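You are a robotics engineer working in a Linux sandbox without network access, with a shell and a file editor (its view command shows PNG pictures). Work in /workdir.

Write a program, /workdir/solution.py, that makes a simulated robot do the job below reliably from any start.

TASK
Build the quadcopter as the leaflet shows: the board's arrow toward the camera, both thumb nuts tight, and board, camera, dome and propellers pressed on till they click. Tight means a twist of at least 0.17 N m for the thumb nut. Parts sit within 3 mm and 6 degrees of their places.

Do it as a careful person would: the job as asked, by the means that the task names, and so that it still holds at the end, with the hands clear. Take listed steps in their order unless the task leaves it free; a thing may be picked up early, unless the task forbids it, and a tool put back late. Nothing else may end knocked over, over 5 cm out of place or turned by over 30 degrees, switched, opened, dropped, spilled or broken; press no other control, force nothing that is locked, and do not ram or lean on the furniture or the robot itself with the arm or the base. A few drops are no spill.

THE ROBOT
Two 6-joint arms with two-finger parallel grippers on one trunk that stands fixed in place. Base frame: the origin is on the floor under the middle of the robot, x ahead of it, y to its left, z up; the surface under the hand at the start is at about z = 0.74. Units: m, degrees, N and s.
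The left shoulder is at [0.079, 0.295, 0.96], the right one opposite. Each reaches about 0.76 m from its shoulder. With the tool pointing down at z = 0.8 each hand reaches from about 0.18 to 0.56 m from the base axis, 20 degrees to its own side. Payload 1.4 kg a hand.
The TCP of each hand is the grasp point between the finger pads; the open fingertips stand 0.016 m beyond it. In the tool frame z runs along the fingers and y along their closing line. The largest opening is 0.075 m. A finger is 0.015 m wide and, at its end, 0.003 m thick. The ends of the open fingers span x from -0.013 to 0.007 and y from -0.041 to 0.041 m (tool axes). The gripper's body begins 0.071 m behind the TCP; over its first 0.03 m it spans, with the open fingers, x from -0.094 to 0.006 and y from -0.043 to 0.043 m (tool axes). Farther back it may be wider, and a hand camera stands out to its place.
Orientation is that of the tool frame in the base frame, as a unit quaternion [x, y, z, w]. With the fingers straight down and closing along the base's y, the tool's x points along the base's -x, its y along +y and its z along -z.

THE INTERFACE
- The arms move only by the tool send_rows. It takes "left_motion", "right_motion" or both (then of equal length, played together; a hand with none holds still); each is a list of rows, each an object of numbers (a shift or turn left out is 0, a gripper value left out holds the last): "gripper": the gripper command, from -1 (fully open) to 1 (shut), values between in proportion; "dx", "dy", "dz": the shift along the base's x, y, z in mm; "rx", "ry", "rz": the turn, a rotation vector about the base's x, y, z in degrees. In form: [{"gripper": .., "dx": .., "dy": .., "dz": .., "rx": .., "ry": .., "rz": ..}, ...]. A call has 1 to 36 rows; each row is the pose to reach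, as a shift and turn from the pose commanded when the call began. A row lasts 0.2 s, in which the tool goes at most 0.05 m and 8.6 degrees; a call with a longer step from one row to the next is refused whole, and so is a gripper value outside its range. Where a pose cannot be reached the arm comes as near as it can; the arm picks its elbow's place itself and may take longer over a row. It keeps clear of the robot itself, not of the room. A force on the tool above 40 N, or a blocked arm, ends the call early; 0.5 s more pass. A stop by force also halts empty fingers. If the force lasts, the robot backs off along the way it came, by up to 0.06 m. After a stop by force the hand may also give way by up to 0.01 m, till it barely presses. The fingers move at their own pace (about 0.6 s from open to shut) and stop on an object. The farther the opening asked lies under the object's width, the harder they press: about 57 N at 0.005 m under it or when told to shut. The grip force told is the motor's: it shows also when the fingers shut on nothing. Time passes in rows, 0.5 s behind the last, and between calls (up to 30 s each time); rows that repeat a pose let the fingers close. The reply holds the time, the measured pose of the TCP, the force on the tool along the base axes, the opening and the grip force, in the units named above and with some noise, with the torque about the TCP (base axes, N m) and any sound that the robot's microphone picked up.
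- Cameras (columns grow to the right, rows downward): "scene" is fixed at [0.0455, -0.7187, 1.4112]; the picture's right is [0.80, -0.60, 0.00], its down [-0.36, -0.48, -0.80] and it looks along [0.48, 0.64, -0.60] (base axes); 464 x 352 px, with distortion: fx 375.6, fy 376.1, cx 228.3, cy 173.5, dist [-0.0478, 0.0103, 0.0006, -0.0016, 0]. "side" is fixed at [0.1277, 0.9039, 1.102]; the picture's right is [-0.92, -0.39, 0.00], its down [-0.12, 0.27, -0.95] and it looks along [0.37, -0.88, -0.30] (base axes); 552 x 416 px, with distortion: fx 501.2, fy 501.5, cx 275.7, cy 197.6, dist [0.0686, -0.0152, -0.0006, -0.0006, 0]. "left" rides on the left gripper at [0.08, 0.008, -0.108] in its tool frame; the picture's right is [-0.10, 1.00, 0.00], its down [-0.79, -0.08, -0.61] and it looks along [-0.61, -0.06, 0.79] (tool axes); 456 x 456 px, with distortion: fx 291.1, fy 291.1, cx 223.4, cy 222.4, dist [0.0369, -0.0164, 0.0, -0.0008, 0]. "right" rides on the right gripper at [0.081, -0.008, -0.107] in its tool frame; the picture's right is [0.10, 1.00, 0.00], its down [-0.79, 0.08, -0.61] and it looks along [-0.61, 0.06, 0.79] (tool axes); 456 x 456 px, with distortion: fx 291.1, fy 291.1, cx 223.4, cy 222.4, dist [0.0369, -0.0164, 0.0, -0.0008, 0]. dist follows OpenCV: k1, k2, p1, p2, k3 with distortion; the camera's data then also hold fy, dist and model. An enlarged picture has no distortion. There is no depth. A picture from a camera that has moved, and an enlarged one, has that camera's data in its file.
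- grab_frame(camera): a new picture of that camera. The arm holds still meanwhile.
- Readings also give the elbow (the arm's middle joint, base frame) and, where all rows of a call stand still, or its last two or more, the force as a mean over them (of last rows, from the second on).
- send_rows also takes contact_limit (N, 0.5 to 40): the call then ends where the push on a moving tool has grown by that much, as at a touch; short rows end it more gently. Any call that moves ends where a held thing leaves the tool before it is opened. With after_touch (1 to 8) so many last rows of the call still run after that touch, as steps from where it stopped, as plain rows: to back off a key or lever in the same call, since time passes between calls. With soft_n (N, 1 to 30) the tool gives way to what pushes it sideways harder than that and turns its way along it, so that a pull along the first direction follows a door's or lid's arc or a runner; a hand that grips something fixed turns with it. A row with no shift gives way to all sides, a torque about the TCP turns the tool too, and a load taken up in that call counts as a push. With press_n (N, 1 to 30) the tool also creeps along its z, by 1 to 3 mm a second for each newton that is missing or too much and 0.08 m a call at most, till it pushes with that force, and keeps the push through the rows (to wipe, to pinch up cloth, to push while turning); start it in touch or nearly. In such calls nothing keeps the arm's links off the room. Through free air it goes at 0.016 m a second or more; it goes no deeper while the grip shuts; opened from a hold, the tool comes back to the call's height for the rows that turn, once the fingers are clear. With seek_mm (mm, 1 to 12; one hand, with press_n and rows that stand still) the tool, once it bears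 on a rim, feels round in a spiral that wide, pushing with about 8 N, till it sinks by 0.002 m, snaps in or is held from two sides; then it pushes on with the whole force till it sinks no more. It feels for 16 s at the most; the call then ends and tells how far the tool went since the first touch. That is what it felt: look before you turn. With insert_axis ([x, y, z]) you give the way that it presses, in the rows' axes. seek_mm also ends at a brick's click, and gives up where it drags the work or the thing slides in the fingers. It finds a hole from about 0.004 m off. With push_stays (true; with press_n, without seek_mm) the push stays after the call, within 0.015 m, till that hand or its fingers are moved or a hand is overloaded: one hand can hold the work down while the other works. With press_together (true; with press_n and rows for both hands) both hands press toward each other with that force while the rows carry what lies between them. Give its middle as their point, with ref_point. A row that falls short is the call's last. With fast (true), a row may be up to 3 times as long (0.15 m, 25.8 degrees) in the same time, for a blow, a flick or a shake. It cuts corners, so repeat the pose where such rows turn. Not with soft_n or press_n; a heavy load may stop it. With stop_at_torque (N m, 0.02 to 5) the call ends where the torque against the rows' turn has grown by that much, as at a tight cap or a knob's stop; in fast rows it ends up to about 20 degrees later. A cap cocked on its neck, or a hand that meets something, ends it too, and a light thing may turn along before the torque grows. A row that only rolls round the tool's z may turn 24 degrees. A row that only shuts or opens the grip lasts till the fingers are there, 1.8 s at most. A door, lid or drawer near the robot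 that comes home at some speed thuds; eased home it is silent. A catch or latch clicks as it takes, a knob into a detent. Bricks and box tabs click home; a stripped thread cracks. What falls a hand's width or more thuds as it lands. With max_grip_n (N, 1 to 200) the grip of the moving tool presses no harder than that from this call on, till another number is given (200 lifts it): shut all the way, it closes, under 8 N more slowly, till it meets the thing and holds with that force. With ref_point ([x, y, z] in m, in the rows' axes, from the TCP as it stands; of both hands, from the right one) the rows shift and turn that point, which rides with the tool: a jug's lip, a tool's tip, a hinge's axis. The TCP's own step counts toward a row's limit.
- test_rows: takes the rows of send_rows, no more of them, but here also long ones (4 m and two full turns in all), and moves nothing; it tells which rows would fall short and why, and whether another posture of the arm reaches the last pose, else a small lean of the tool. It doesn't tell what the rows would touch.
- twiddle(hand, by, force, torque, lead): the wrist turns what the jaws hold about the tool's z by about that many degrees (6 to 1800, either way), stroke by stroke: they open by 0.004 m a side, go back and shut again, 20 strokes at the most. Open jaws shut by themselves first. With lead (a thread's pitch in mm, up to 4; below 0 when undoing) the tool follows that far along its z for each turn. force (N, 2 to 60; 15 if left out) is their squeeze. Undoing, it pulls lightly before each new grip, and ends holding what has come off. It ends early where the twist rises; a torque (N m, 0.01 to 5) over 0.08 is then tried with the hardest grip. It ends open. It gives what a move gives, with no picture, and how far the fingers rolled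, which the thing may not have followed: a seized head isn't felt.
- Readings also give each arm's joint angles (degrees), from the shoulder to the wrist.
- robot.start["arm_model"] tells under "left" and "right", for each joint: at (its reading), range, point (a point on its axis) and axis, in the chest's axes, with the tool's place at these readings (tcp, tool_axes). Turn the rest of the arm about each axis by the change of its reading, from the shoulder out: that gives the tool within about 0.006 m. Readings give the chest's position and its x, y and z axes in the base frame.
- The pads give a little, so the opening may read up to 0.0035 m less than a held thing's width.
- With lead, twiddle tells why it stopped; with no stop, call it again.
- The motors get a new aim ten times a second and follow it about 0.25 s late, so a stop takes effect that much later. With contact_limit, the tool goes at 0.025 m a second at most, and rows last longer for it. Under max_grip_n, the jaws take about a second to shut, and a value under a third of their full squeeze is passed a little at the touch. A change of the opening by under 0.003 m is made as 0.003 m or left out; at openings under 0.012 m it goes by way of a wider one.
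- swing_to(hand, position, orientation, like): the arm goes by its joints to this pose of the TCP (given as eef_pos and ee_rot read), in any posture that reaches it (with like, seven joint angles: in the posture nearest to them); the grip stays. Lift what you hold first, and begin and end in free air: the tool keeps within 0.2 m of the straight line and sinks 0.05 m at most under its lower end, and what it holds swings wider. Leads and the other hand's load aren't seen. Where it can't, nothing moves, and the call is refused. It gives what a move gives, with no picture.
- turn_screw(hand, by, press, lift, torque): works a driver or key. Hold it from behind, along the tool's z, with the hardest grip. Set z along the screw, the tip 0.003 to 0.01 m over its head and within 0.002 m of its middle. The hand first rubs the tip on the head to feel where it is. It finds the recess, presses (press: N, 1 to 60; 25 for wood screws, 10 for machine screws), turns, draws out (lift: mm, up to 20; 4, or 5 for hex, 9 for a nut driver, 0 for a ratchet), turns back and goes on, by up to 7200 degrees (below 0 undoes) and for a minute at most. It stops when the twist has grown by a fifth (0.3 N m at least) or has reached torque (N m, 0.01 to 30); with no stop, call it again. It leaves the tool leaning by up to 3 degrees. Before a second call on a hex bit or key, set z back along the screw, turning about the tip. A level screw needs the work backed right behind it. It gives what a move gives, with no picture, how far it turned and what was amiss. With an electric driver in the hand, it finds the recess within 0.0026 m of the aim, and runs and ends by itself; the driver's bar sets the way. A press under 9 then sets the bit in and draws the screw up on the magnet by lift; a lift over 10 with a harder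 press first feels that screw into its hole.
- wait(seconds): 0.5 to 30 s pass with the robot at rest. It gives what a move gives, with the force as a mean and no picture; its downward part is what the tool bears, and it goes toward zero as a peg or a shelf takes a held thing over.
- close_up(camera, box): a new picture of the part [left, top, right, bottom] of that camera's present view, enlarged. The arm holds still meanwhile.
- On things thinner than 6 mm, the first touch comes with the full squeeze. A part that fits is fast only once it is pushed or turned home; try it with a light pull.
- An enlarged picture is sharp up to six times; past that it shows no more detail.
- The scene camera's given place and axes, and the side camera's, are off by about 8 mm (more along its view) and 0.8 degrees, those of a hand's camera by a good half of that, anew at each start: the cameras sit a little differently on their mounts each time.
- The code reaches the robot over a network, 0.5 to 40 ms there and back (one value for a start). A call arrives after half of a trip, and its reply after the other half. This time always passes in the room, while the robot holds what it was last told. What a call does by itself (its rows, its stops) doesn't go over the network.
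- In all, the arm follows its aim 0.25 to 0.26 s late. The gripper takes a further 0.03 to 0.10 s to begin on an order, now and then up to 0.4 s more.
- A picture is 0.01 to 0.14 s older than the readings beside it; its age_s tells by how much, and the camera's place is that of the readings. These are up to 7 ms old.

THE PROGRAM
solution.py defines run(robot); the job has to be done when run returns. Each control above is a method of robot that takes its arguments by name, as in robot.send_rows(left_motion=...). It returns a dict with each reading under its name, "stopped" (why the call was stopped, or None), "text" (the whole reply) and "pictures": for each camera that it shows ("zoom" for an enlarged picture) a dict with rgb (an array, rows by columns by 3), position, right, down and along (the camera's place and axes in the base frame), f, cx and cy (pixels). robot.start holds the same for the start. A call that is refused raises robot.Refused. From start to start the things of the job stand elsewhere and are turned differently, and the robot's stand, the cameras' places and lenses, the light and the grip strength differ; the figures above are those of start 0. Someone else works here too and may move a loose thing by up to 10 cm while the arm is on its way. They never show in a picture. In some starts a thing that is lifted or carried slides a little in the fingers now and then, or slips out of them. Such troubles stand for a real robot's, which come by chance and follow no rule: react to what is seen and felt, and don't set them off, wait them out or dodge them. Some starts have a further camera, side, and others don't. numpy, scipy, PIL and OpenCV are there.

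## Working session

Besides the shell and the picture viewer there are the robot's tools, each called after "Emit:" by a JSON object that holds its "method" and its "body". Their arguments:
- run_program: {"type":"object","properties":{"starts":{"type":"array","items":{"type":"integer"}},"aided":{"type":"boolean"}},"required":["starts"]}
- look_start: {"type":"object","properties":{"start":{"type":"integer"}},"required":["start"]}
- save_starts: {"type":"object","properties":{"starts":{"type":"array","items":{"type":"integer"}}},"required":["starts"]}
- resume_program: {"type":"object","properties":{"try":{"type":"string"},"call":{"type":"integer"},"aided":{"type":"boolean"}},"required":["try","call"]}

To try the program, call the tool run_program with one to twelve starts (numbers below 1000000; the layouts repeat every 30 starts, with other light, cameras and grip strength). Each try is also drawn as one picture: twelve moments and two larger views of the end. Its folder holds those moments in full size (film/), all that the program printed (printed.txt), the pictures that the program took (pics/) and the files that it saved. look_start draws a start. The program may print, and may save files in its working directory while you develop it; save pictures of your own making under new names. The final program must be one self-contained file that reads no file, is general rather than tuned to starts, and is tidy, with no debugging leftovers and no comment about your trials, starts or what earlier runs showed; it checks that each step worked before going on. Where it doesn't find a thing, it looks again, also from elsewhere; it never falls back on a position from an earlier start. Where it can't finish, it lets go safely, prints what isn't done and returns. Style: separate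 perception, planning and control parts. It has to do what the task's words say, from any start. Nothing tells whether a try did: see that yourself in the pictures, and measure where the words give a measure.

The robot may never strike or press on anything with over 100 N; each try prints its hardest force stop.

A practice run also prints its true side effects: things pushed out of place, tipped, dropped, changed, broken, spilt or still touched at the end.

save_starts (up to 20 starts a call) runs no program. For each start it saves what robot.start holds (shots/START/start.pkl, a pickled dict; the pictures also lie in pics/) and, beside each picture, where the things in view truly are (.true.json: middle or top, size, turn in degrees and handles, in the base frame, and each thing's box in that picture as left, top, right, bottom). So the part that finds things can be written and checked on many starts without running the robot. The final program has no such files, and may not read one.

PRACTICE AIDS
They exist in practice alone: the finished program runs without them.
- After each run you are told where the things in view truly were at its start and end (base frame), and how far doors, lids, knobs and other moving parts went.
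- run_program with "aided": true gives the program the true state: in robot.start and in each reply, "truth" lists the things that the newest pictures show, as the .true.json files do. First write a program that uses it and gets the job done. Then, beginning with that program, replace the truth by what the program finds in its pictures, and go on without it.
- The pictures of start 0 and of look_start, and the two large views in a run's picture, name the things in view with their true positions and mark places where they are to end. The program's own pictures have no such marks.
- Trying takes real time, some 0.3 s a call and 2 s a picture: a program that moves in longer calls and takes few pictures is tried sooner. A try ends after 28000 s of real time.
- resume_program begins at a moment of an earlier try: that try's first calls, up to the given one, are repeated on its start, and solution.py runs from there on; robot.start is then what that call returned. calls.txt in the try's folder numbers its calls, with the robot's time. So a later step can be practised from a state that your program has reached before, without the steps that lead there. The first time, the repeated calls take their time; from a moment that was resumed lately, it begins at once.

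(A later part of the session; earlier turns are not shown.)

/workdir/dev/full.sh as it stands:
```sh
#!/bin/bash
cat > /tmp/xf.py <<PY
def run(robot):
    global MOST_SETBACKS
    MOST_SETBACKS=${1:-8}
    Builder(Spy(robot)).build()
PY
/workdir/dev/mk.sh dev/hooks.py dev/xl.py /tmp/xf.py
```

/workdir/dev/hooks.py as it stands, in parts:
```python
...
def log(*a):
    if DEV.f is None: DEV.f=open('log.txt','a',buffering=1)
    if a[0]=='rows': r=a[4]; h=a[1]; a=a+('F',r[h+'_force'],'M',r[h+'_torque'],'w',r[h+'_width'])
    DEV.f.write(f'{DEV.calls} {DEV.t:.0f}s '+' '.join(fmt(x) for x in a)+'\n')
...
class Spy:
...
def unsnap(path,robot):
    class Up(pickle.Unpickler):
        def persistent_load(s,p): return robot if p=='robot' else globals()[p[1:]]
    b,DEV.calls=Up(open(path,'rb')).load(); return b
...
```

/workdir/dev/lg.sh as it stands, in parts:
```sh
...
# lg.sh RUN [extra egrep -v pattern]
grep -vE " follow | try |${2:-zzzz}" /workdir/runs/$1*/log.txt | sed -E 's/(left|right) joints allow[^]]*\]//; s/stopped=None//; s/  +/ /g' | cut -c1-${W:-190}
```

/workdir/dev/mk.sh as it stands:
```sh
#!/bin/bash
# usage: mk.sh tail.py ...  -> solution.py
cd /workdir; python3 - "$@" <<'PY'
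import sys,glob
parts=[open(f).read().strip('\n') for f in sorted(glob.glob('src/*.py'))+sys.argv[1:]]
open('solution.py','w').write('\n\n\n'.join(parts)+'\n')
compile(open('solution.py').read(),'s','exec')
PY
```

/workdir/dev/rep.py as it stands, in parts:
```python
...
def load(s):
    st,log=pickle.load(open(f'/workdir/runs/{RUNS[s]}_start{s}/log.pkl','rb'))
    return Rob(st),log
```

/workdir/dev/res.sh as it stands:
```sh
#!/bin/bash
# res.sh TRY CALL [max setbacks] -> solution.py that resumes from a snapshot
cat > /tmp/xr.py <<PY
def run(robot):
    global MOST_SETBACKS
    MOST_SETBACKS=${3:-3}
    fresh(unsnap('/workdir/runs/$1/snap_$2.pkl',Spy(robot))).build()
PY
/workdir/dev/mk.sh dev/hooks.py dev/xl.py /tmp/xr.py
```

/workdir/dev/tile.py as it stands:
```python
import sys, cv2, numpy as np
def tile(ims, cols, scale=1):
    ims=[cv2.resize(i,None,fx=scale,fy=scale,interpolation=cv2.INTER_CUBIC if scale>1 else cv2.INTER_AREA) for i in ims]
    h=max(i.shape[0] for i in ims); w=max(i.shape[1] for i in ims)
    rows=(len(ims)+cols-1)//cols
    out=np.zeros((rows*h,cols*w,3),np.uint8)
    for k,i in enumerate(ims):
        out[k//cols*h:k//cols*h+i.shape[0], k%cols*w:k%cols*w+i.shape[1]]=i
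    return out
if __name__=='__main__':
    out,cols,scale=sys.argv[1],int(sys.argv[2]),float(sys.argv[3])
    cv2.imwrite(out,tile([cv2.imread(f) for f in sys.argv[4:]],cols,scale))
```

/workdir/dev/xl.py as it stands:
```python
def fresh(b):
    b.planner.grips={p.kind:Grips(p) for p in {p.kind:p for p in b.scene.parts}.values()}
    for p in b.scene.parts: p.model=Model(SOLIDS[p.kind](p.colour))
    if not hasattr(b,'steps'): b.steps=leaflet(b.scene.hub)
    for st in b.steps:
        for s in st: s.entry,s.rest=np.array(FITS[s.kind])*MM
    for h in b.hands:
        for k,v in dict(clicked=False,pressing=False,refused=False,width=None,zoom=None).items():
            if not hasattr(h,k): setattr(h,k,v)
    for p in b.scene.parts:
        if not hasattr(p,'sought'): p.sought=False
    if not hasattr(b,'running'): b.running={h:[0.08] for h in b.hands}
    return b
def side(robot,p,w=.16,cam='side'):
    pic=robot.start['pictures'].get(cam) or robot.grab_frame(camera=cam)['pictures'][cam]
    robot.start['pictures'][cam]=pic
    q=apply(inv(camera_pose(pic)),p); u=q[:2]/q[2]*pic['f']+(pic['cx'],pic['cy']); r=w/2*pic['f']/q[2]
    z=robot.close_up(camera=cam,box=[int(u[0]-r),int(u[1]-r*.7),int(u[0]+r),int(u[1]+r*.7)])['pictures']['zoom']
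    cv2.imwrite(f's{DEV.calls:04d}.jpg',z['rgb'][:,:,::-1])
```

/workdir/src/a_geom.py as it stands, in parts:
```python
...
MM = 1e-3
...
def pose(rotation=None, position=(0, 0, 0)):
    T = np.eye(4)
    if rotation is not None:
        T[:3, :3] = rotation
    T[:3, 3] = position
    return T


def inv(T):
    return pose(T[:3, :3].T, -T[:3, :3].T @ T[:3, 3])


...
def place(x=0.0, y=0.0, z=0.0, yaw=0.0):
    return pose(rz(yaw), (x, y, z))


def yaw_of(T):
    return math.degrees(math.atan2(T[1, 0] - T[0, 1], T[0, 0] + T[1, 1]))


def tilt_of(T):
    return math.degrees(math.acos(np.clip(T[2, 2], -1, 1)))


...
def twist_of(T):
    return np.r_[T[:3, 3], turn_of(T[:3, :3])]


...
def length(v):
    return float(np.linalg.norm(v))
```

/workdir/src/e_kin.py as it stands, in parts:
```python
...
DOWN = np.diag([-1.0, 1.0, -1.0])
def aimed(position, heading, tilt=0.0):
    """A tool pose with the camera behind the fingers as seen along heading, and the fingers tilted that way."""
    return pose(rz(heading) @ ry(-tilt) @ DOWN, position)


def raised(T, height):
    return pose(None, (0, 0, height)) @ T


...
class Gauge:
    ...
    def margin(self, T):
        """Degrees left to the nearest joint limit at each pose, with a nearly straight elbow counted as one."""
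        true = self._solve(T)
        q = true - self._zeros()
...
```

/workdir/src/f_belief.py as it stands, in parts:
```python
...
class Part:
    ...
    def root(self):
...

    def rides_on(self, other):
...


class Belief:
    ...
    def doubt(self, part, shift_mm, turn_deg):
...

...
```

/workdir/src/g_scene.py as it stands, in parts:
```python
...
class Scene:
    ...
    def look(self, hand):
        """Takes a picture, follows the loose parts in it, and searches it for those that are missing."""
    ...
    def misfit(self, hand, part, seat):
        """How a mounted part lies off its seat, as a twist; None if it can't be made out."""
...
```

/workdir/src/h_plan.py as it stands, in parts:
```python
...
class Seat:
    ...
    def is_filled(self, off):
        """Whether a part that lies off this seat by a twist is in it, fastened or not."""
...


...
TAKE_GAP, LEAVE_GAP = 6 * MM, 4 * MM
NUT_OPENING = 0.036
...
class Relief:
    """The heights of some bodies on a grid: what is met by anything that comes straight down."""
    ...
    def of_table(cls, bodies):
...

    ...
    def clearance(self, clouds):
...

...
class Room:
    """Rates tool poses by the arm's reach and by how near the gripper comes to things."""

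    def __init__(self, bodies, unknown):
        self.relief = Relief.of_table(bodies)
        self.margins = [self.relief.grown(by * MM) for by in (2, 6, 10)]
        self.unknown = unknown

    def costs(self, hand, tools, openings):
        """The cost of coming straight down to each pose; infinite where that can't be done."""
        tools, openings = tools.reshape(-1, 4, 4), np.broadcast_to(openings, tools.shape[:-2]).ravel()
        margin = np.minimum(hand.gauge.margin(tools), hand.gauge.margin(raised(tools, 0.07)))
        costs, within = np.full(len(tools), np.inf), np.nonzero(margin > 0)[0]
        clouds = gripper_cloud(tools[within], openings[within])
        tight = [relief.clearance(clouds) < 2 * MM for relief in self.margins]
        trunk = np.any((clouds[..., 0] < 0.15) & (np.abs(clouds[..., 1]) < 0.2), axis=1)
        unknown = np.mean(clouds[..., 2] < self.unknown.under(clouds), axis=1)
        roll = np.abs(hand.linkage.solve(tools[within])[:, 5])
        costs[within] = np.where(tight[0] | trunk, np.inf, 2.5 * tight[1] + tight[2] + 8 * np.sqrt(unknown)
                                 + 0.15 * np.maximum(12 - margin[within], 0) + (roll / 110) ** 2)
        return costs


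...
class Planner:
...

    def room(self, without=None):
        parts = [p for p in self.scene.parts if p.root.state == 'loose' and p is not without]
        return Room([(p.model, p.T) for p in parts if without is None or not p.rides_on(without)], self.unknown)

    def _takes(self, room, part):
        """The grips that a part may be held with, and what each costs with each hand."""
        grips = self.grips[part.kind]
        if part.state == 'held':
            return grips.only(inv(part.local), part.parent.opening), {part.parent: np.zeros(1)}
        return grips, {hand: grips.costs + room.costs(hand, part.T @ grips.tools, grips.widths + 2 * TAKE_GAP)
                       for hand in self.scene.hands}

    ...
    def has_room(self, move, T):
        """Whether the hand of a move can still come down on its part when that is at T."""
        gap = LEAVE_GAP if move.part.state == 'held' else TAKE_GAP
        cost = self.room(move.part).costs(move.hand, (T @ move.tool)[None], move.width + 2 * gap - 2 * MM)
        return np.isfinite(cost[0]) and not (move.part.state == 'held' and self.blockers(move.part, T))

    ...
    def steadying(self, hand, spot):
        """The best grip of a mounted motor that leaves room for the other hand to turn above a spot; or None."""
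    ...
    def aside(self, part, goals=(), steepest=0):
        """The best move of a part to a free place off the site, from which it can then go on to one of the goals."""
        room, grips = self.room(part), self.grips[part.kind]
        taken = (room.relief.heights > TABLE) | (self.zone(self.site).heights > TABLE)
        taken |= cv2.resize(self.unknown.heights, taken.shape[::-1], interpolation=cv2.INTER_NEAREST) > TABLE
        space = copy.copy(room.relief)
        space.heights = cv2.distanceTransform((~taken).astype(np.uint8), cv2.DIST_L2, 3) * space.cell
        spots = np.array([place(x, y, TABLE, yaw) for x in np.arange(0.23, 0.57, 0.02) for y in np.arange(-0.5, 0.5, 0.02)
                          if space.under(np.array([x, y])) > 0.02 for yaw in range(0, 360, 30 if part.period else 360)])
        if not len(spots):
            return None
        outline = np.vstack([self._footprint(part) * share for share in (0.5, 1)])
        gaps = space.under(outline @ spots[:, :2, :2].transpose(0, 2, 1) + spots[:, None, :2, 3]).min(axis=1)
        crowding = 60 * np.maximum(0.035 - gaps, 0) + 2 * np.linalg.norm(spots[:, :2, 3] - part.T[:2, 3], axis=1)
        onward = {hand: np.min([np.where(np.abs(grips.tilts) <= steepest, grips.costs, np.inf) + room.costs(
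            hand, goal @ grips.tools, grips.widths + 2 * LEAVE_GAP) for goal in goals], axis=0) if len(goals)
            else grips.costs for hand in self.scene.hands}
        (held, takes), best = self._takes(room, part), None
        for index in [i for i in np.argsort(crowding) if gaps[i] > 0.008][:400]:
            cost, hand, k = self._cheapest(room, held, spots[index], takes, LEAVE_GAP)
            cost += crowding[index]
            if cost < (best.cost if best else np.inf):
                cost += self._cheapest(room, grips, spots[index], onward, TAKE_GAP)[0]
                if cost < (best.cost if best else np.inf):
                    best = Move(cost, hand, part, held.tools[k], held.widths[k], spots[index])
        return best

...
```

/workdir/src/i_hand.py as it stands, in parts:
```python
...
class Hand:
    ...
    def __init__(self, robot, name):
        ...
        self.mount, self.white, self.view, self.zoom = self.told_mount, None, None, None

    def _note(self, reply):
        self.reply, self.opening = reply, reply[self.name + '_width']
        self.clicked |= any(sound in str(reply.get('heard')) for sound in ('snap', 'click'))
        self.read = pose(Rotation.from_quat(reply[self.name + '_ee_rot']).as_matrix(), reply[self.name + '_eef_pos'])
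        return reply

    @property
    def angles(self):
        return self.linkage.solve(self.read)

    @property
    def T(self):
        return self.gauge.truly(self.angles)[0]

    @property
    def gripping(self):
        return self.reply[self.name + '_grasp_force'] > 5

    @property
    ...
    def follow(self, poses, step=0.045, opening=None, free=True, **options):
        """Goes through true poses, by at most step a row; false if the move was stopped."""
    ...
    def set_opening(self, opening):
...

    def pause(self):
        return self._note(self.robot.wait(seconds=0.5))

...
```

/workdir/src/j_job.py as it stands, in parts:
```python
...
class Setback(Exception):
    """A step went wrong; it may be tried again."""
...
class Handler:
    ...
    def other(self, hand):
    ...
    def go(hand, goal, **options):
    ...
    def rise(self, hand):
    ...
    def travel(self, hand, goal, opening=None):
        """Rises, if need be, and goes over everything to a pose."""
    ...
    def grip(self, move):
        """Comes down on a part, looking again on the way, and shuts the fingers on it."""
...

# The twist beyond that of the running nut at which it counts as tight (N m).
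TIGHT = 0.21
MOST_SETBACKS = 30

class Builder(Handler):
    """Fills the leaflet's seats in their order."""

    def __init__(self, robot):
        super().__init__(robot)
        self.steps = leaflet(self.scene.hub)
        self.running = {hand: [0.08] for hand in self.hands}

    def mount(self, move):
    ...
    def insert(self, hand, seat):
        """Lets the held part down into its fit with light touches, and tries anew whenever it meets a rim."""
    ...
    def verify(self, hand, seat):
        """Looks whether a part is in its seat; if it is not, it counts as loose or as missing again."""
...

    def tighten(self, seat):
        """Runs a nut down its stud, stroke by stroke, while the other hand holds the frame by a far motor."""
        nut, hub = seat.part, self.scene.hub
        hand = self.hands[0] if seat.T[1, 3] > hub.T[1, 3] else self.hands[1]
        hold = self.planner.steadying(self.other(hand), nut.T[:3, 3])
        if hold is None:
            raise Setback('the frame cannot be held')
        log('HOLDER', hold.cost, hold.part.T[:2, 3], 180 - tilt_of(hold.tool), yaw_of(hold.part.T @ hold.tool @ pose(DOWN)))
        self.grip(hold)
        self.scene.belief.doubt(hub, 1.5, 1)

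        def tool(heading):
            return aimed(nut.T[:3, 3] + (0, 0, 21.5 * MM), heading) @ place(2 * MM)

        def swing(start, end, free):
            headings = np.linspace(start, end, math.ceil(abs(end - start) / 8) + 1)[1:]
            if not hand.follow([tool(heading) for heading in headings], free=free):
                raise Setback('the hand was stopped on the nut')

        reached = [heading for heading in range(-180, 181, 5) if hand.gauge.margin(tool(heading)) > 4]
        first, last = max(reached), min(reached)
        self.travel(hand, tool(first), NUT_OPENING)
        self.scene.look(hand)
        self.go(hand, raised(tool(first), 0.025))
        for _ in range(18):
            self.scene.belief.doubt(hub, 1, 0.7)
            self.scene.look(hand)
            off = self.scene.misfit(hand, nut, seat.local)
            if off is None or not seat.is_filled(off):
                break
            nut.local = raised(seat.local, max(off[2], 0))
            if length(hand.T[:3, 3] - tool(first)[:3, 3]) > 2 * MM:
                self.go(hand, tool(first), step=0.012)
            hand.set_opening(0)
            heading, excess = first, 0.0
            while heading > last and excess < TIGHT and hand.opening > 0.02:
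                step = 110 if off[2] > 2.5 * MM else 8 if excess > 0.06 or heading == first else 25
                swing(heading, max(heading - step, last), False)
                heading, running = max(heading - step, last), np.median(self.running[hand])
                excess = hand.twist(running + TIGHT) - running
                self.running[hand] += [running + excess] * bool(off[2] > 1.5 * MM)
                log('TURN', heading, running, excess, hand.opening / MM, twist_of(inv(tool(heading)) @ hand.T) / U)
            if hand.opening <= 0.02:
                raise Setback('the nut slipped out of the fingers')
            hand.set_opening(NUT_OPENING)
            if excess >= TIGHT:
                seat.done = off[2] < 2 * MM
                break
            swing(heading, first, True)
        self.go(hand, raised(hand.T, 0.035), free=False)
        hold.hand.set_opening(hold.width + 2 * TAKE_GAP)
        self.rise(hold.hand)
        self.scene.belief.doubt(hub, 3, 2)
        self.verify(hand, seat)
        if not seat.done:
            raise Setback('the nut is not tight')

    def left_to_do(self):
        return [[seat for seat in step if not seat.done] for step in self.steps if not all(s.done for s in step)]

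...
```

View /workdir/runs/026_start0/film.png

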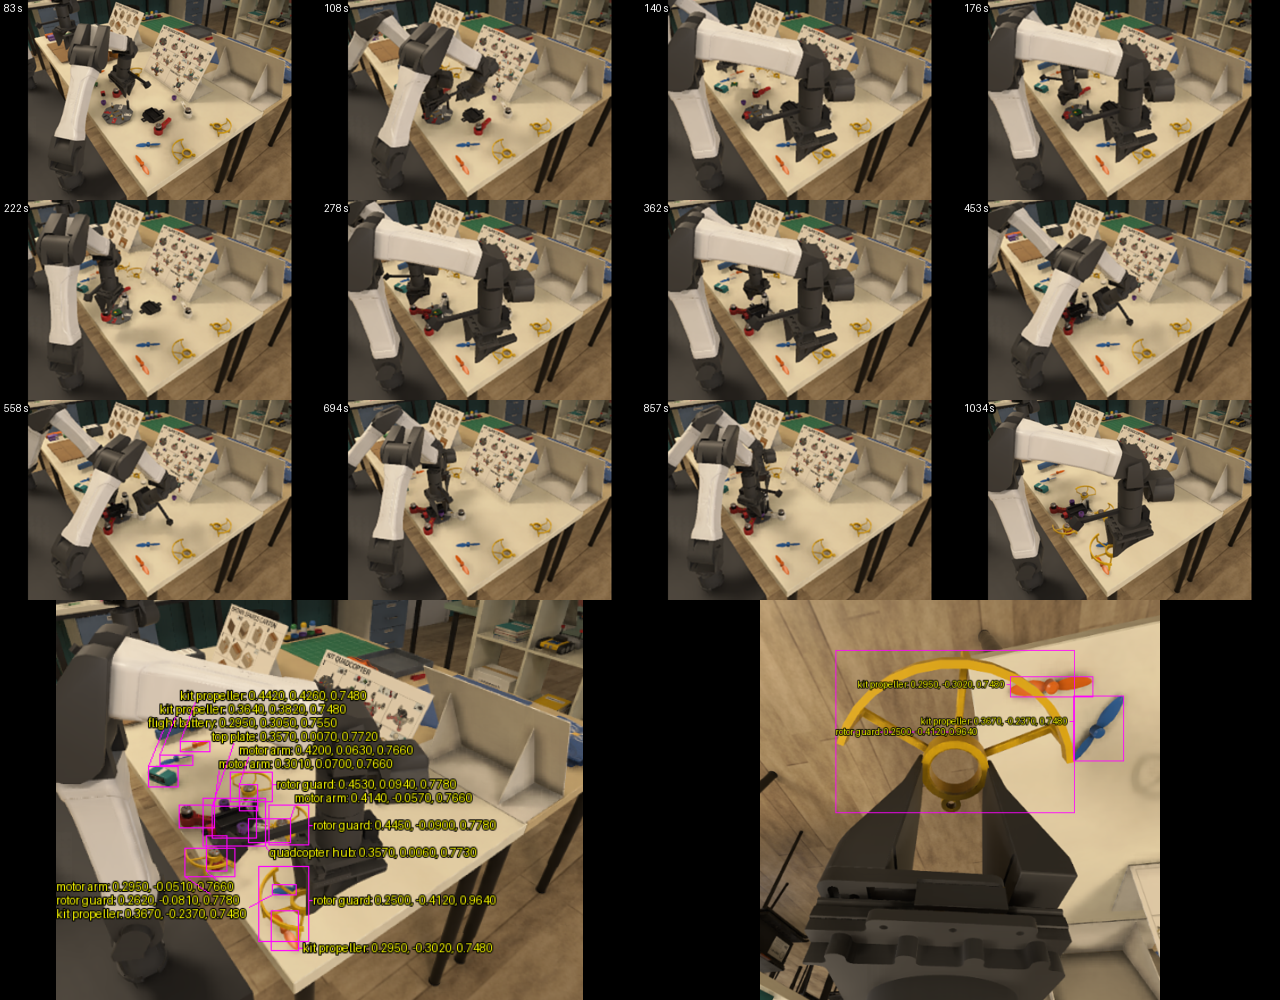

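```bash
cd /workdir && awk '($1>=483 && $1<=503)||($1>=676 && $1<=695)' runs/026_start0/log.txt | grep -E "TURN|rows|misfit" | sed -E 's/(left|right) joints allow[^]]*\]//; s/stopped=None//; s/  +/ /g' | cut -c1-150; grep -c heard runs/026_start0/log.txt; awk '$1>=809' runs/026_start0/log.txt | grep -E "held|follow"| cut -c1-170
```

```text
483 579s rows left 1 {} F [4.4, -4.2, 0.2] M [0.19, 0.16, 0.06] w 0.02
483 579s TURN -96 0.07 -0.01 23.80 [-0.08 1.28 -0.27 -0.11 -0.32 -0.19]
484 580s rows left 4 {} F [-1.5, 0.8, 1.1] M [0.08, 0.06, 0.17] w 0.02
484 580s TURN -121 0.07 0.11 23.80 [ 0.92 1.21 0.03 -0.29 -0.13 -0.61]
485 581s rows left 1 {} F [1.6, -0.2, -0.9] M [0.13, 0.26, 0.1] w 0.02
485 581s TURN -129 0.07 0.04 23.80 [ 0.45 1.47 -0.12 -0.46 -0.1 -0.86]
486 582s rows left 4 {} F [-1.5, 1.8, -0.2] M [-0.23, -0.1, 0.32] w 0.02
488 585s TURN -154 0.07 0.16 23.80 [ 2.45 0.92 -0.09 -0.47 0.08 -1.26]
489 585s rows left 1 {} F [1.5, -1.3, 0.7] M [-0.09, -0.03, 0.16] w 0.02
489 585s TURN -155 0.07 0.10 23.80 [ 1.39 1.05 0.32 -0.34 0.1 -1.42]
490 586s rows left 1 {} F [1.1, -1.2, 0.3] M [0.03, 0.01, 0.03] w 0.04
491 591s rows left 20 {} F [-0.3, 0.1, -1.1] M [0.0, -0.04, -0.06] w 0.04
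492 593s rows left 9 {} F [-0.6, 0.7, -0.9] M [0.0, -0.02, -0.1] w 0.04
494 593s misfit purple nut 0.77 112.80 [ 0.2 -0.18 0.23 -0.93 -0.3 -1.84]
495 595s rows left 1 {} F [1.8, -0.9, 0.1] M [-0.01, 0.02, -0.02] w 0.02
496 596s rows left 2 {} F [-1.9, 0.4, 0.0] M [0.0, 0.08, 0.3] w 0.02
499 599s TURN 62 0.07 0.15 23.20 [-0.82 -0.37 -0.18 -0.23 -0.2 -1.41]
500 600s rows left 1 {} F [-7.4, 1.9, 2.2] M [-0.01, -0.31, 0.51] w 0.02
500 600s TURN 54 0.07 0.45 23.20 [-2.02 -0.46 0.15 -0.22 -0.09 -2.5 ]
501 601s rows left 1 {} F [-2.3, 1.2, 0.4] M [0.01, -0.01, 0.05] w 0.04
502 602s rows left 2 {} F [1.6, 0.4, -1.8] M [-0.04, -0.04, 0.03] w 0.04
503 603s rows right 1 {} F [-0.7, -0.1, 1.1] M [0.04, -0.04, 0.0] w 0.04
676 865s rows right 1 {} F [3.3, 2.1, 1.9] M [0.06, 0.02, 0.29] w 0.02
679 868s TURN 33 0.07 0.15 23.80 [ 0.47 0.42 -0.55 0.17 0.29 -1.58]
680 869s rows right 1 {} F [-0.5, 0.6, 0.6] M [-0.14, -0.22, 0.25] w 0.02
681 870s TURN 25 0.07 0.15 23.80 [ 0.6 0.33 -0.72 0.13 -0.14 -1.67]
682 871s rows right 1 {} F [2.4, 1.5, -0.4] M [0.21, -0.07, 0.3] w 0.02
685 874s TURN 17 0.07 0.17 23.80 [ 0.84 0.42 -0.68 0.19 0.02 -1.8 ]
686 874s rows right 1 {} F [2.9, 2.0, -0.3] M [0.09, -0.08, 0.3] w 0.02
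691 880s TURN 9 0.07 0.17 23.80 [ 1.26 0.3 -0.66 0.06 -0.29 -1.7 ]
692 880s rows right 1 {} F [4.4, 3.0, -0.4] M [-0.03, -0.13, 0.41] w 0.02
692 880s TURN 1 0.07 0.34 23.80 [ 1.19 0.13 -0.84 0.01 -0.23 -2.33]
693 881s rows right 1 {} F [0.4, 1.2, 0.1] M [-0.04, -0.01, 0.06] w 0.04
694 882s rows right 2 {} F [-4.0, -3.4, -1.0] M [0.0, -0.04, -0.04] w 0.04
695 883s rows left 1 {} F [-1.3, -0.3, 0.8] M [-0.04, -0.03, 0.03] w 0.04
0
812 1021s held yellow guard 0.85 718.60 [ 0.11 -0.02  0.12 -0.08  0.25  0.38] free 0.85 [ 0.13 -0.02  0.15 -0.07  0.23  0.37]
814 1026s follow right grey hub 0.51 3.11 0.75 740.80 0.65 [-0.28  0.49 -0.12 -0.09 -0.21  0.02]
814 1026s follow right orange prop 0.91 2.19 0.74 27.20 1.49 [ 0.34  0.67 -1.03 -0.   -0.07  0.1 ]
815 1026s held yellow guard 0.81 682.60 [-0.02  0.02 -0.18 -0.31  2.63  0.15] free 0.81 [-0.12 -0.02 -0.29 -0.4   2.81  0.19]
```

```bash
cd /workdir && python3 - <<'EOF'
import pickle,json,glob,collections
for s in range(30):
    names=collections.Counter()
    for f in glob.glob(f'shots/{s}/**/*.true.json',recursive=True):
        d=json.load(open(f))
        L=d if isinstance(d,list) else d.get('things',d)
        for t in L:
            n=t.get('name') or t.get('what')
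            if any(k in n for k in('nut','dome','cam')): names[n+'@'+f.split('_')[-1][:5]]+=1
    if names: print(s,dict(names))
EOF
grep TURN runs/026_start0/log.txt | awk '$1>655{print $1,$4,$6,$NF,$(NF-1)}' | tr '\n' ';'; ls runs/026_start0/*seat* | tail -12
```

```text
656 -28 0.00 -0.42] -0.31;657 -53 0.02 ] -0.8;658 -75 0.00 -0.42] 0.28;665 147 -0.01 -0.33] -0.03;666 122 0.05 -0.32] 0.14;667 97 0.08 -0.99] 0.41;668 89 0.11 -0.87] 0.4;669 81 0.09 -1.09] 0.13;670 73 0.11 -1.11] 0.34;671 65 0.12 -1.25] 0.16;672 57 0.12 -1.27] 0.5;674 49 0.15 -1.42] 0.04;675 41 0.08 -1.52] 0.26;679 33 0.15 -1.58] 0.29;681 25 0.15 -1.67] -0.14;685 17 0.17 ] -1.8;691 9 0.17 ] -1.7;692 1 0.34 -2.33] -0.23;runs/026_start0/o0585_seat.jpg
runs/026_start0/o0594_seat.jpg
runs/026_start0/o0603_seat.jpg
runs/026_start0/o0612_seat.jpg
runs/026_start0/o0621_seat.jpg
runs/026_start0/o0630_seat.jpg
runs/026_start0/o0646_seat.jpg
runs/026_start0/o0663_seat.jpg
runs/026_start0/o0698_seat.jpg
runs/026_start0/o0726_seat.jpg
runs/026_start0/o0755_seat.jpg
runs/026_start0/o0783_seat.jpg
```

```bash
cd /workdir && python3 dev/tile.py v/a.png 3 1 runs/026_start0/o0646_seat.jpg runs/026_start0/o0663_seat.jpg runs/026_start0/o0815_held.jpg
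cat > /tmp/xr.py <<'EOF'
def run(robot):
    b=fresh(unsnap('/workdir/runs/026_start0/snap_698.pkl',Spy(robot)))
    seat=[s for s in b.steps[4] if s.T[1,3]<b.scene.hub.T[1,3]][0]; nut=seat.part; hand=b.hands[1]
    hold=b.planner.steadying(b.other(hand),nut.T[:3,3]); b.grip(hold)
    tool=lambda h: aimed(nut.T[:3, 3] + (0, 0, 21.5 * MM), h) @ place(2 * MM)
    reached = [heading for heading in range(-180, 181, 5) if hand.gauge.margin(tool(heading)) > 4]
    first, last = max(reached), min(reached)
    b.travel(hand, tool(first), NUT_OPENING); b.scene.look(hand); b.go(hand, raised(tool(first), 0.025))
    for k in range(2):
        b.scene.belief.doubt(b.scene.hub,1.5,1); b.scene.look(hand); b.scene.misfit(hand,nut,seat.local)
        b.go(hand, tool(first), step=0.012)
        hand.set_opening(0)
        h=first
        while h>last+6 and hand.opening>.02:
            h-=6
            if not hand.follow([tool(h)],free=False): break
            r=hand.reply; F=np.array(r['right_force'])@hand.T[:3,:3]
            log('T',h,r['right_torque'][2],F[:2],hand.opening/MM,(twist_of(inv(tool(h)) @ hand.T) / U)[[0,1,5]],r.get('heard'))
        hand.set_opening(NUT_OPENING)
        b.scene.look(hand); b.scene.misfit(hand,nut,seat.local)
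        hand.follow([tool(x) for x in np.linspace(h,first,30)])
EOF
dev/mk.sh dev/hooks.py dev/xl.py /tmp/xr.py
```

```text
(no output)
```

View /workdir/v/a.png

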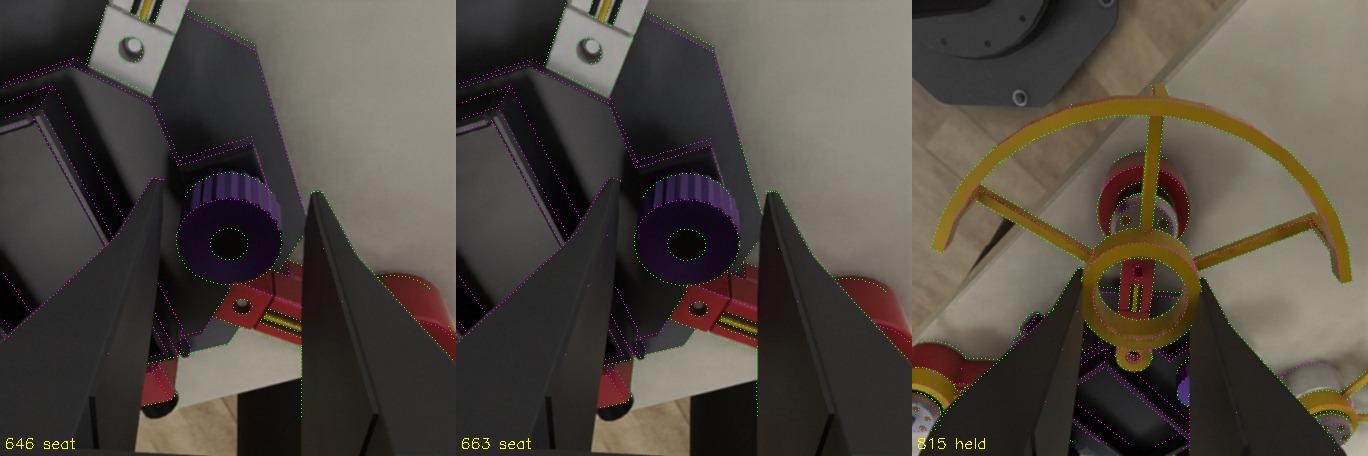

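Emit:
{"method": "resume_program", "body": {"try": "026_start0", "call": 698}}

```text
start 0: the program ran to its end; ended at 989 s after 107 calls; force stops 0; side effects: qd arm2 is still touched; picture: runs/027_start0/film.png
truly, at the start (base frame, m): quadcopter hub middle [0.515, 0.034, 0.773], turned 179.0 degrees; motor arm middle [0.477, -0.193, 0.765], turned -165.0 degrees; rotor guard middle [0.454, -0.354, 0.754], turned 132.0 degrees; motor arm middle [0.459, 0.146, 0.765], turned -178.0 degrees; rotor guard middle [0.621, 0.267, 0.754], turned 89.0 degrees; motor arm middle [0.481, 0.264, 0.765], turned 92.0 degrees; rotor guard middle [0.596, 0.393, 0.754], turned -78.0 degrees; motor arm middle [0.634, -0.167, 0.765], turned -113.0 degrees; rotor guard middle [0.678, -0.345, 0.754], turned -71.0 degrees; top plate middle [0.49, -0.1, 0.748], turned 0.0 degrees; flight battery middle [0.295, 0.305, 0.755], turned 24.0 degrees; kit propeller middle [0.295, -0.302, 0.748], turned -96.0 degrees; kit propeller middle [0.364, 0.382, 0.748], turned 175.0 degrees; kit propeller middle [0.442, 0.426, 0.748], turned 1.0 degrees; kit propeller middle [0.374, 0.022, 0.748], turned 3.0 degrees; control board middle [0.372, 0.31, 0.745], turned 150.0 degrees
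truly, at the end (base frame, m): quadcopter hub middle [0.353, 0.005, 0.773], turned -96.0 degrees; motor arm middle [0.289, -0.049, 0.765], turned -139.0 degrees; rotor guard middle [0.454, -0.354, 0.754], turned 132.0 degrees; motor arm middle [0.3, 0.071, 0.766], turned 129.0 degrees; rotor guard middle [0.621, 0.267, 0.754], turned 89.0 degrees; motor arm middle [0.418, 0.06, 0.766], turned 42.0 degrees; rotor guard middle [0.596, 0.393, 0.754], turned -78.0 degrees; motor arm middle [0.408, -0.06, 0.765], turned -49.0 degrees; rotor guard middle [0.678, -0.345, 0.754], turned -71.0 degrees; top plate middle [0.353, 0.006, 0.772], turned -97.0 degrees; flight battery middle [0.295, 0.305, 0.755], turned 24.0 degrees; kit propeller middle [0.295, -0.302, 0.748], turned -96.0 degrees; kit propeller middle [0.364, 0.382, 0.748], turned 175.0 degrees; kit propeller middle [0.442, 0.426, 0.748], turned 1.0 degrees; kit propeller middle [0.367, -0.237, 0.748], turned -30.0 degrees; thumb nut middle [0.348, -0.046, 0.778], turned 47.0 degrees
```

```bash
cd /workdir && grep -E " T | misfit" runs/027_start0/log.txt | sed -E 's/^[0-9]+ [0-9]+s //; s/  +/ /g; s/ None//' | awk '{printf "%s%s", $0, (NR%2?"   |   ":"\n")}' | cut -c1-200
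```

```text
misfit purple nut 0.65 111.40 [-0.21 0.17 0.34 -0.89 0.41 2.8 ]   |   T 149 0.34 [ 1.33 -2.34] 23.80 [-0.93 -0.5 -2.05]
T 143 0.36 [-1.2 3.88] 23.80 [-0.18 0.31 -2.24]   |   T 137 0.42 [0.39 5.06] 23.80 [ 0.3 0.48 -2.37]
T 131 0.53 [-0.18 -4.03] 23.80 [-0.49 0.23 -2.5 ]   |   T 125 0.38 [-0.81 -2.22] 23.80 [ 0.56 0.2 -2.08]
T 119 0.30 [ 0.2 -2.32] 23.50 [-0.47 0.42 -1.42]   |   T 113 0.34 [1.45 3.46] 23.20 [-0.88 0.64 -2.55]
T 107 0.38 [-3.44 -4.33] 23.20 [-1.13 0.19 -2.92]   |   T 101 0.47 [2.16 3.65] 23.20 [-1.03 0.74 -3.32]
T 95 0.56 [2.78 2.95] 23.20 [-0.98 0.75 -3.69]   |   T 89 0.52 [3.67 5.27] 23.20 [-1.14 1.43 -3.6 ]
T 83 0.59 [-5.17 -3.04] 23.20 [-1.57 1.09 -4. ]   |   T 77 0.73 [6.96 5.72] 23.20 [-1.22 1.33 -4.33]
T 71 0.62 [0.79 1.04] 23.50 [-1.19 1.4 -4.56]   |   T 65 0.56 [8.09 4.99] 23.80 [-2.01 1.34 -3.53]
T 59 0.34 [-5.83 -1.73] 23.80 [-1.62 0.78 -2.57]   |   T 53 0.30 [-0.02 -0.72] 23.20 [-0.68 0.98 -1.88]
T 47 0.54 [ 2.11 -0.6 ] 23.20 [-0.99 0.84 -2.96]   |   T 41 0.65 [ 2.7 -1.11] 23.20 [-1.14 0.88 -4.45]
T 35 0.66 [3.8 1.03] 23.50 [-0.9 0.67 -4.13]   |   T 29 0.51 [3.77 0.04] 23.80 [-1.3 0.66 -3.57]
T 23 0.30 [-2.76 0.68] 23.50 [-0.3 0.1 -2.56]   |   T 17 0.29 [-2.24 0.08] 23.20 [-1.02 -0.2 -1.86]
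T 11 0.53 [-1.89 -0.29] 23.20 [-1.46 -0.5 -3.68]   |   T 5 0.66 [-2.68 0.86] 23.50 [-1.67 -0.67 -4.71]
T -1 0.53 [-4.13 2.41] 23.80 [-1.03 -0.73 -3.7 ]   |   T -7 0.31 [-1.95 -0.56] 23.80 [-0.36 -1.26 -2.71]
T -13 0.31 [ 1.46 -3.96] 23.20 [ 0.77 -0.91 -1.94]   |   T -19 0.39 [-2.79 2.25] 23.20 [-0.19 -1.51 -3.1 ]
T -25 0.61 [-2.87 2.57] 23.50 [-0.62 -1.82 -4.47]   |   T -31 0.55 [-2.08 1.85] 23.80 [-0.28 -2.24 -3.83]
T -37 0.41 [-0.51 3. ] 23.80 [ 0.9 -2.23 -3.08]   |   T -43 0.25 [-1.13 0.98] 23.50 [ 0.14 -2.49 -1.65]
T -49 0.43 [-1.96 3.8 ] 23.20 [-0.04 -2.52 -2.6 ]   |   T -55 0.61 [-1.52 3.15] 23.20 [-1.11 -2.82 -3.98]
T -61 0.59 [-0.79 1.4 ] 23.50 [-0.63 -3.03 -3.73]   |   T -67 0.46 [0.12 3.4 ] 23.80 [-1.04 -2.98 -3.16]
T -73 0.29 [0.6 5.92] 23.50 [ 0.54 -3.77 -2. ]   |   misfit purple nut 0.73 114.40 [-0.23 1.5 -0.15 0.08 -0.7 -0.45]
misfit purple nut 0.73 110.20 [-0.3 0.18 0.35 -0.77 0.5 1.16]   |   T 149 0.51 [1.01 0.82] 23.80 [-1.44 -0.8 -3. ]
T 143 0.38 [-0.37 5.25] 23.80 [-1.58 -0.33 -2.25]   |   T 137 0.27 [ 0.99 -2.21] 23.50 [-1.69 -0.34 -1.5 ]
T 131 0.35 [-0.1 5.23] 23.50 [-2.09 0.33 -2.09]   |   T 125 0.59 [1.08 5.08] 23.50 [-2.65 0.24 -3.47]
T 119 0.68 [-1.76 -2.07] 23.80 [-3.39 0.31 -3.73]   |   T 113 0.50 [0.87 1.87] 23.80 [-2.35 0.54 -2.81]
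T 107 0.28 [1.11 2.6 ] 23.80 [-1.66 0.4 -2.1 ]   |   T 101 0.26 [4.3 4.98] 23.50 [-2.32 0.66 -1.86]
T 95 0.50 [-2.3 -1.55] 23.20 [-3.01 0.32 -3.21]   |   T 89 0.68 [-2.61 -1.85] 23.50 [-2.99 0.57 -4.01]
T 83 0.52 [-4.04 -3.65] 23.80 [-2.27 0.84 -3.36]   |   T 77 0.34 [2.18 1.94] 23.80 [-1.58 1.05 -2.79]
T 71 0.25 [2.69 1.57] 23.50 [-1.51 1.22 -1.71]   |   T 65 0.41 [3.83 2.01] 23.20 [-1.8 1.43 -2.96]
T 59 0.59 [3.39 0.99] 23.50 [-2.11 1.18 -4.58]   |   T 53 0.56 [6.09 1.29] 23.80 [-1.55 1.22 -3.99]
T 47 0.48 [3.29 2.32] 23.80 [-0.78 1.06 -2.61]   |   T 41 0.23 [2.57 0.76] 23.50 [-0.11 0.8 -2.05]
T 35 0.43 [-6.92 0.98] 23.20 [-1.41 0.61 -2.54]   |   T 29 0.74 [ 0.87 -2.42] 23.50 [-0.67 0.92 -4.3 ]
T 23 0.63 [-2.06 0.28] 23.80 [-0.98 1.01 -4.46]   |   T 17 0.45 [ 0.54 -0.01] 23.80 [-0.64 0.61 -3.15]
T 11 0.31 [-6.16 4.02] 23.50 [-0.65 0.39 -1.95]   |   T 5 0.34 [-2.39 1.31] 23.50 [-0.53 0.22 -2.19]
T -1 0.66 [ 3.4 -3.84] 23.50 [-0.4 -0.1 -3.82]   |   T -7 0.71 [-0.78 2.34] 23.80 [ 0.29 -0.73 -4.2 ]
T -13 0.49 [-6.37 6.49] 23.80 [ 0.4 -0.59 -3.09]   |   T -19 0.39 [-3.93 5.35] 23.80 [ 0.46 -0.81 -2.3 ]
T -25 0.31 [-3.4 3.51] 23.50 [-0.13 -0.78 -1.93]   |   T -31 0.52 [-1.81 1.73] 23.20 [-0.7 -1.2 -3.48]
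T -37 0.68 [-1.29 0.94] 23.50 [-0.36 -1.55 -4.5 ]   |   T -43 0.51 [-2.24 3.27] 23.80 [ 0.59 -1.62 -3.47]
T -49 0.44 [-1.47 6.33] 23.80 [ 1.16 -1.95 -2.51]   |   T -55 0.29 [0.66 1.12] 23.50 [-0.06 -1.83 -1.73]
T -61 0.38 [-0.71 0.38] 23.20 [-0.86 -2.07 -3.12]   |   T -67 0.54 [-0.18 5.05] 23.50 [-0.74 -2.75 -3.64]
T -73 0.53 [-1.81 -1.74] 23.80 [-0.71 -3.03 -3.34]   |   misfit purple nut 0.72 111.40 [-0.42 0.78 -0.26 -0.09 -0.53 -5.25]
```

```bash
cd /workdir && cat > dev/ed.py <<'EOF'
def sub(path, a, b):
    path='/workdir/src/'+path; s=open(path).read()
    assert s.count(a)==1, (path,s.count(a),a)
    open(path,'w').write(s.replace(a,b))
def cut(path, a, b, new):
    """replace from the start of a up to (not including) b"""
    path='/workdir/src/'+path; s=open(path).read()
    assert s.count(a)==1, (path,s.count(a),a)
    i=s.index(a); j=s.index(b,i+1) if b else len(s)
    open(path,'w').write(s[:i]+new+s[j:])
EOF
python3 - <<'EOF'
import sys; sys.path.insert(0,'/workdir/dev')
from ed import *
cut('i_hand.py',"    def pause(self):",None,'''    @property
    def torque(self):
        """The torque that resists a clockwise turn about the vertical."""
        return self.reply[self.name + '_torque'][2]
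''')
sub('j_job.py','''# The twist beyond that of the running nut at which it counts as tight (N m).
TIGHT = 0.21''','''# The twist beyond that of the running nut at which it counts as tight (N m); the margin is for the reading's noise.
TIGHT = 0.25''')
cut('j_job.py',"    def tighten(self, seat):","    def left_to_do",'''    def tighten(self, seat):
        """Runs a nut down its stud, stroke by stroke, while the other hand holds the frame by a far motor."""
        nut, hub = seat.part, self.scene.hub
        hand = self.hands[0] if seat.T[1, 3] > hub.T[1, 3] else self.hands[1]
        hold = self.planner.steadying(self.other(hand), nut.T[:3, 3])
        if hold is None:
            raise Setback('the frame cannot be held')
        log('HOLDER', hold.cost, hold.part.T[:2, 3], 180 - tilt_of(hold.tool), yaw_of(hold.part.T @ hold.tool @ pose(DOWN)))
        self.grip(hold)
        headings = [heading for heading in range(180, -181, -5) if hand.gauge.margin(on_nut(nut, heading)) > 4]
        self.travel(hand, on_nut(nut, headings[0]), NUT_OPENING)
        self.scene.belief.doubt(hub, 1.5, 1)
        self.scene.look(hand)
        self.go(hand, raised(on_nut(nut, headings[0]), 0.025))
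        for _ in range(18):
            self.scene.belief.doubt(hub, 1, 0.7)
            self.scene.look(hand)
            off = self.scene.misfit(hand, nut, seat.local)
            if off is None or not seat.is_filled(off):
                break
            nut.local = raised(seat.local, max(off[2], 0))
            if self.stroke(hand, nut, headings[0], headings[-1], off[2]):
                seat.done = bool(off[2] < 2 * MM)
                break
        self.go(hand, raised(hand.T, 0.035), free=False)
        hold.hand.set_opening(hold.width + 2 * TAKE_GAP)
        self.rise(hold.hand)
        self.scene.belief.doubt(hub, 3, 2)
        self.verify(hand, seat)
        if not seat.done:
            raise Setback('the nut is not tight')

    def stroke(self, hand, nut, first, last, height):
        """Turns a nut that is at a height over its seat from one heading toward another; true once it is tight."""
        def swing(start, end, free):
            headings = np.linspace(start, end, math.ceil(abs(end - start) / 8) + 1)[1:]
            if not hand.follow([on_nut(nut, heading) for heading in headings], free=free):
                raise Setback('the hand was stopped on the nut')

        if length(hand.T[:3, 3] - on_nut(nut, first)[:3, 3]) > 2 * MM:
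            self.go(hand, on_nut(nut, first), step=0.012)
        hand.set_opening(0)
        heading, running, excess = first, np.median(self.running[hand]), [0, 0, 0]
        while heading > last and np.mean(excess[-3:]) < TIGHT:
            step = 110 if height > 2.5 * MM else 8 if max(excess[-2:]) > 0.1 or heading == first else 24
            swing(heading, max(heading - step, last), False)
            heading = max(heading - step, last)
            if hand.opening < 0.02:
                raise Setback('the nut slipped out of the fingers')
            excess.append(hand.torque - running)
            if height > 1.5 * MM:
                self.running[hand].append(hand.torque)
            log('TURN', heading, running, excess[-1], hand.opening / MM, twist_of(inv(on_nut(nut, heading)) @ hand.T) / U)
        hand.set_opening(NUT_OPENING)
        if np.mean(excess[-3:]) >= TIGHT:
            return True
        swing(heading, first, True)
        return False

''')
sub('j_job.py','''class Builder(Handler):''','''def on_nut(nut, heading):
    """The tool pose for turning a nut on its stud."""
    return aimed(nut.T[:3, 3] + (0, 0, 21.5 * MM), heading) @ place(2 * MM)


class Builder(Handler):''')
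sub('h_plan.py','''    def __init__(self, bodies, unknown):
        self.relief = Relief.of_table(bodies)''','''    def __init__(self, bodies, unknown, least):
        self.relief, self.least = Relief.of_table(bodies), least''')
sub('h_plan.py',"tight = [relief.clearance(clouds) < 2 * MM for relief in self.margins]","tight = [relief.clearance(clouds) < self.least for relief in self.margins]")
cut('h_plan.py',"    def room(self, without=None):","    def _takes",'''    def room(self, without, least=2 * MM):
        """The room among all parts but one. A grip that is already taken gets by with less clearance."""
        parts = [p for p in self.scene.parts if p.root.state == 'loose' and not (p is without or p.rides_on(without))]
        return Room([(p.model, p.T) for p in parts], self.unknown, -0.5 * MM if without.state == 'held' else least)

''')
sub('h_plan.py',"cost = self.room(move.part).costs(","cost = self.room(move.part, 0).costs(")
sub('h_plan.py','''        for index in [i for i in np.argsort(crowding) if gaps[i] > 0.008][:400]:''','''        for hand, costs in takes.items():
            for k in [k for k in np.argsort(costs)[:24] if np.isfinite(costs[k])]:
                reached |= hand.gauge.margin(spots @ held.tools[k]) > 5
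        for index in [i for i in np.argsort(crowding) if gaps[i] > 0.008 and reached[i]][:400]:''')
sub('h_plan.py','''        (held, takes), best = self._takes(room, part), None
''','''        (held, takes), reached, best = self._takes(room, part), np.zeros(len(spots), bool), None
''')
EOF
dev/res.sh 026_start0 815
```

```text
(no output)
```

Emit:
{"method": "resume_program", "body": {"try": "026_start0", "call": 815}}

```text
start 0: the program ran to its end; ended at 1446 s after 327 calls; force stops 0; side effects: qd pack is still touched; picture: runs/028_start0/film.png
truly, at the start (base frame, m): quadcopter hub middle [0.515, 0.034, 0.773], turned 179.0 degrees; motor arm middle [0.477, -0.193, 0.765], turned -165.0 degrees; rotor guard middle [0.454, -0.354, 0.754], turned 132.0 degrees; motor arm middle [0.459, 0.146, 0.765], turned -178.0 degrees; rotor guard middle [0.621, 0.267, 0.754], turned 89.0 degrees; motor arm middle [0.481, 0.264, 0.765], turned 92.0 degrees; rotor guard middle [0.596, 0.393, 0.754], turned -78.0 degrees; motor arm middle [0.634, -0.167, 0.765], turned -113.0 degrees; rotor guard middle [0.678, -0.345, 0.754], turned -71.0 degrees; top plate middle [0.49, -0.1, 0.748], turned 0.0 degrees; flight battery middle [0.295, 0.305, 0.755], turned 24.0 degrees; kit propeller middle [0.295, -0.302, 0.748], turned -96.0 degrees; kit propeller middle [0.364, 0.382, 0.748], turned 175.0 degrees; kit propeller middle [0.442, 0.426, 0.748], turned 1.0 degrees; kit propeller middle [0.374, 0.022, 0.748], turned 3.0 degrees; control board middle [0.372, 0.31, 0.745], turned 150.0 degrees
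truly, at the end (base frame, m): quadcopter hub middle [0.356, 0.006, 0.773], turned -94.0 degrees; motor arm middle [0.293, -0.051, 0.766], turned -137.0 degrees; rotor guard middle [0.444, -0.09, 0.778], turned -46.0 degrees; motor arm middle [0.301, 0.069, 0.766], turned 131.0 degrees; rotor guard middle [0.261, -0.081, 0.778], turned -137.0 degrees; motor arm middle [0.419, 0.062, 0.766], turned 43.0 degrees; rotor guard middle [0.452, 0.093, 0.778], turned 43.0 degrees; motor arm middle [0.413, -0.057, 0.766], turned -47.0 degrees; rotor guard middle [0.271, 0.103, 0.778], turned 131.0 degrees; top plate middle [0.356, 0.006, 0.772], turned -95.0 degrees; flight battery middle [0.281, 0.424, 0.95], turned 104.0 degrees; kit propeller middle [0.27, -0.074, 0.791], turned -138.0 degrees; kit propeller middle [0.279, 0.094, 0.791], turned 132.0 degrees; kit propeller middle [0.443, 0.085, 0.791], turned 42.0 degrees; kit propeller middle [0.436, -0.081, 0.791], turned -45.0 degrees; thumb nut middle [0.353, -0.046, 0.778], turned 121.0 degrees
Setback: the teal battery does not go in.
Setback: the teal battery does not go in.
Setback: the teal battery does not go in.
Not done: the teal battery.
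Not done: the white dome.
```

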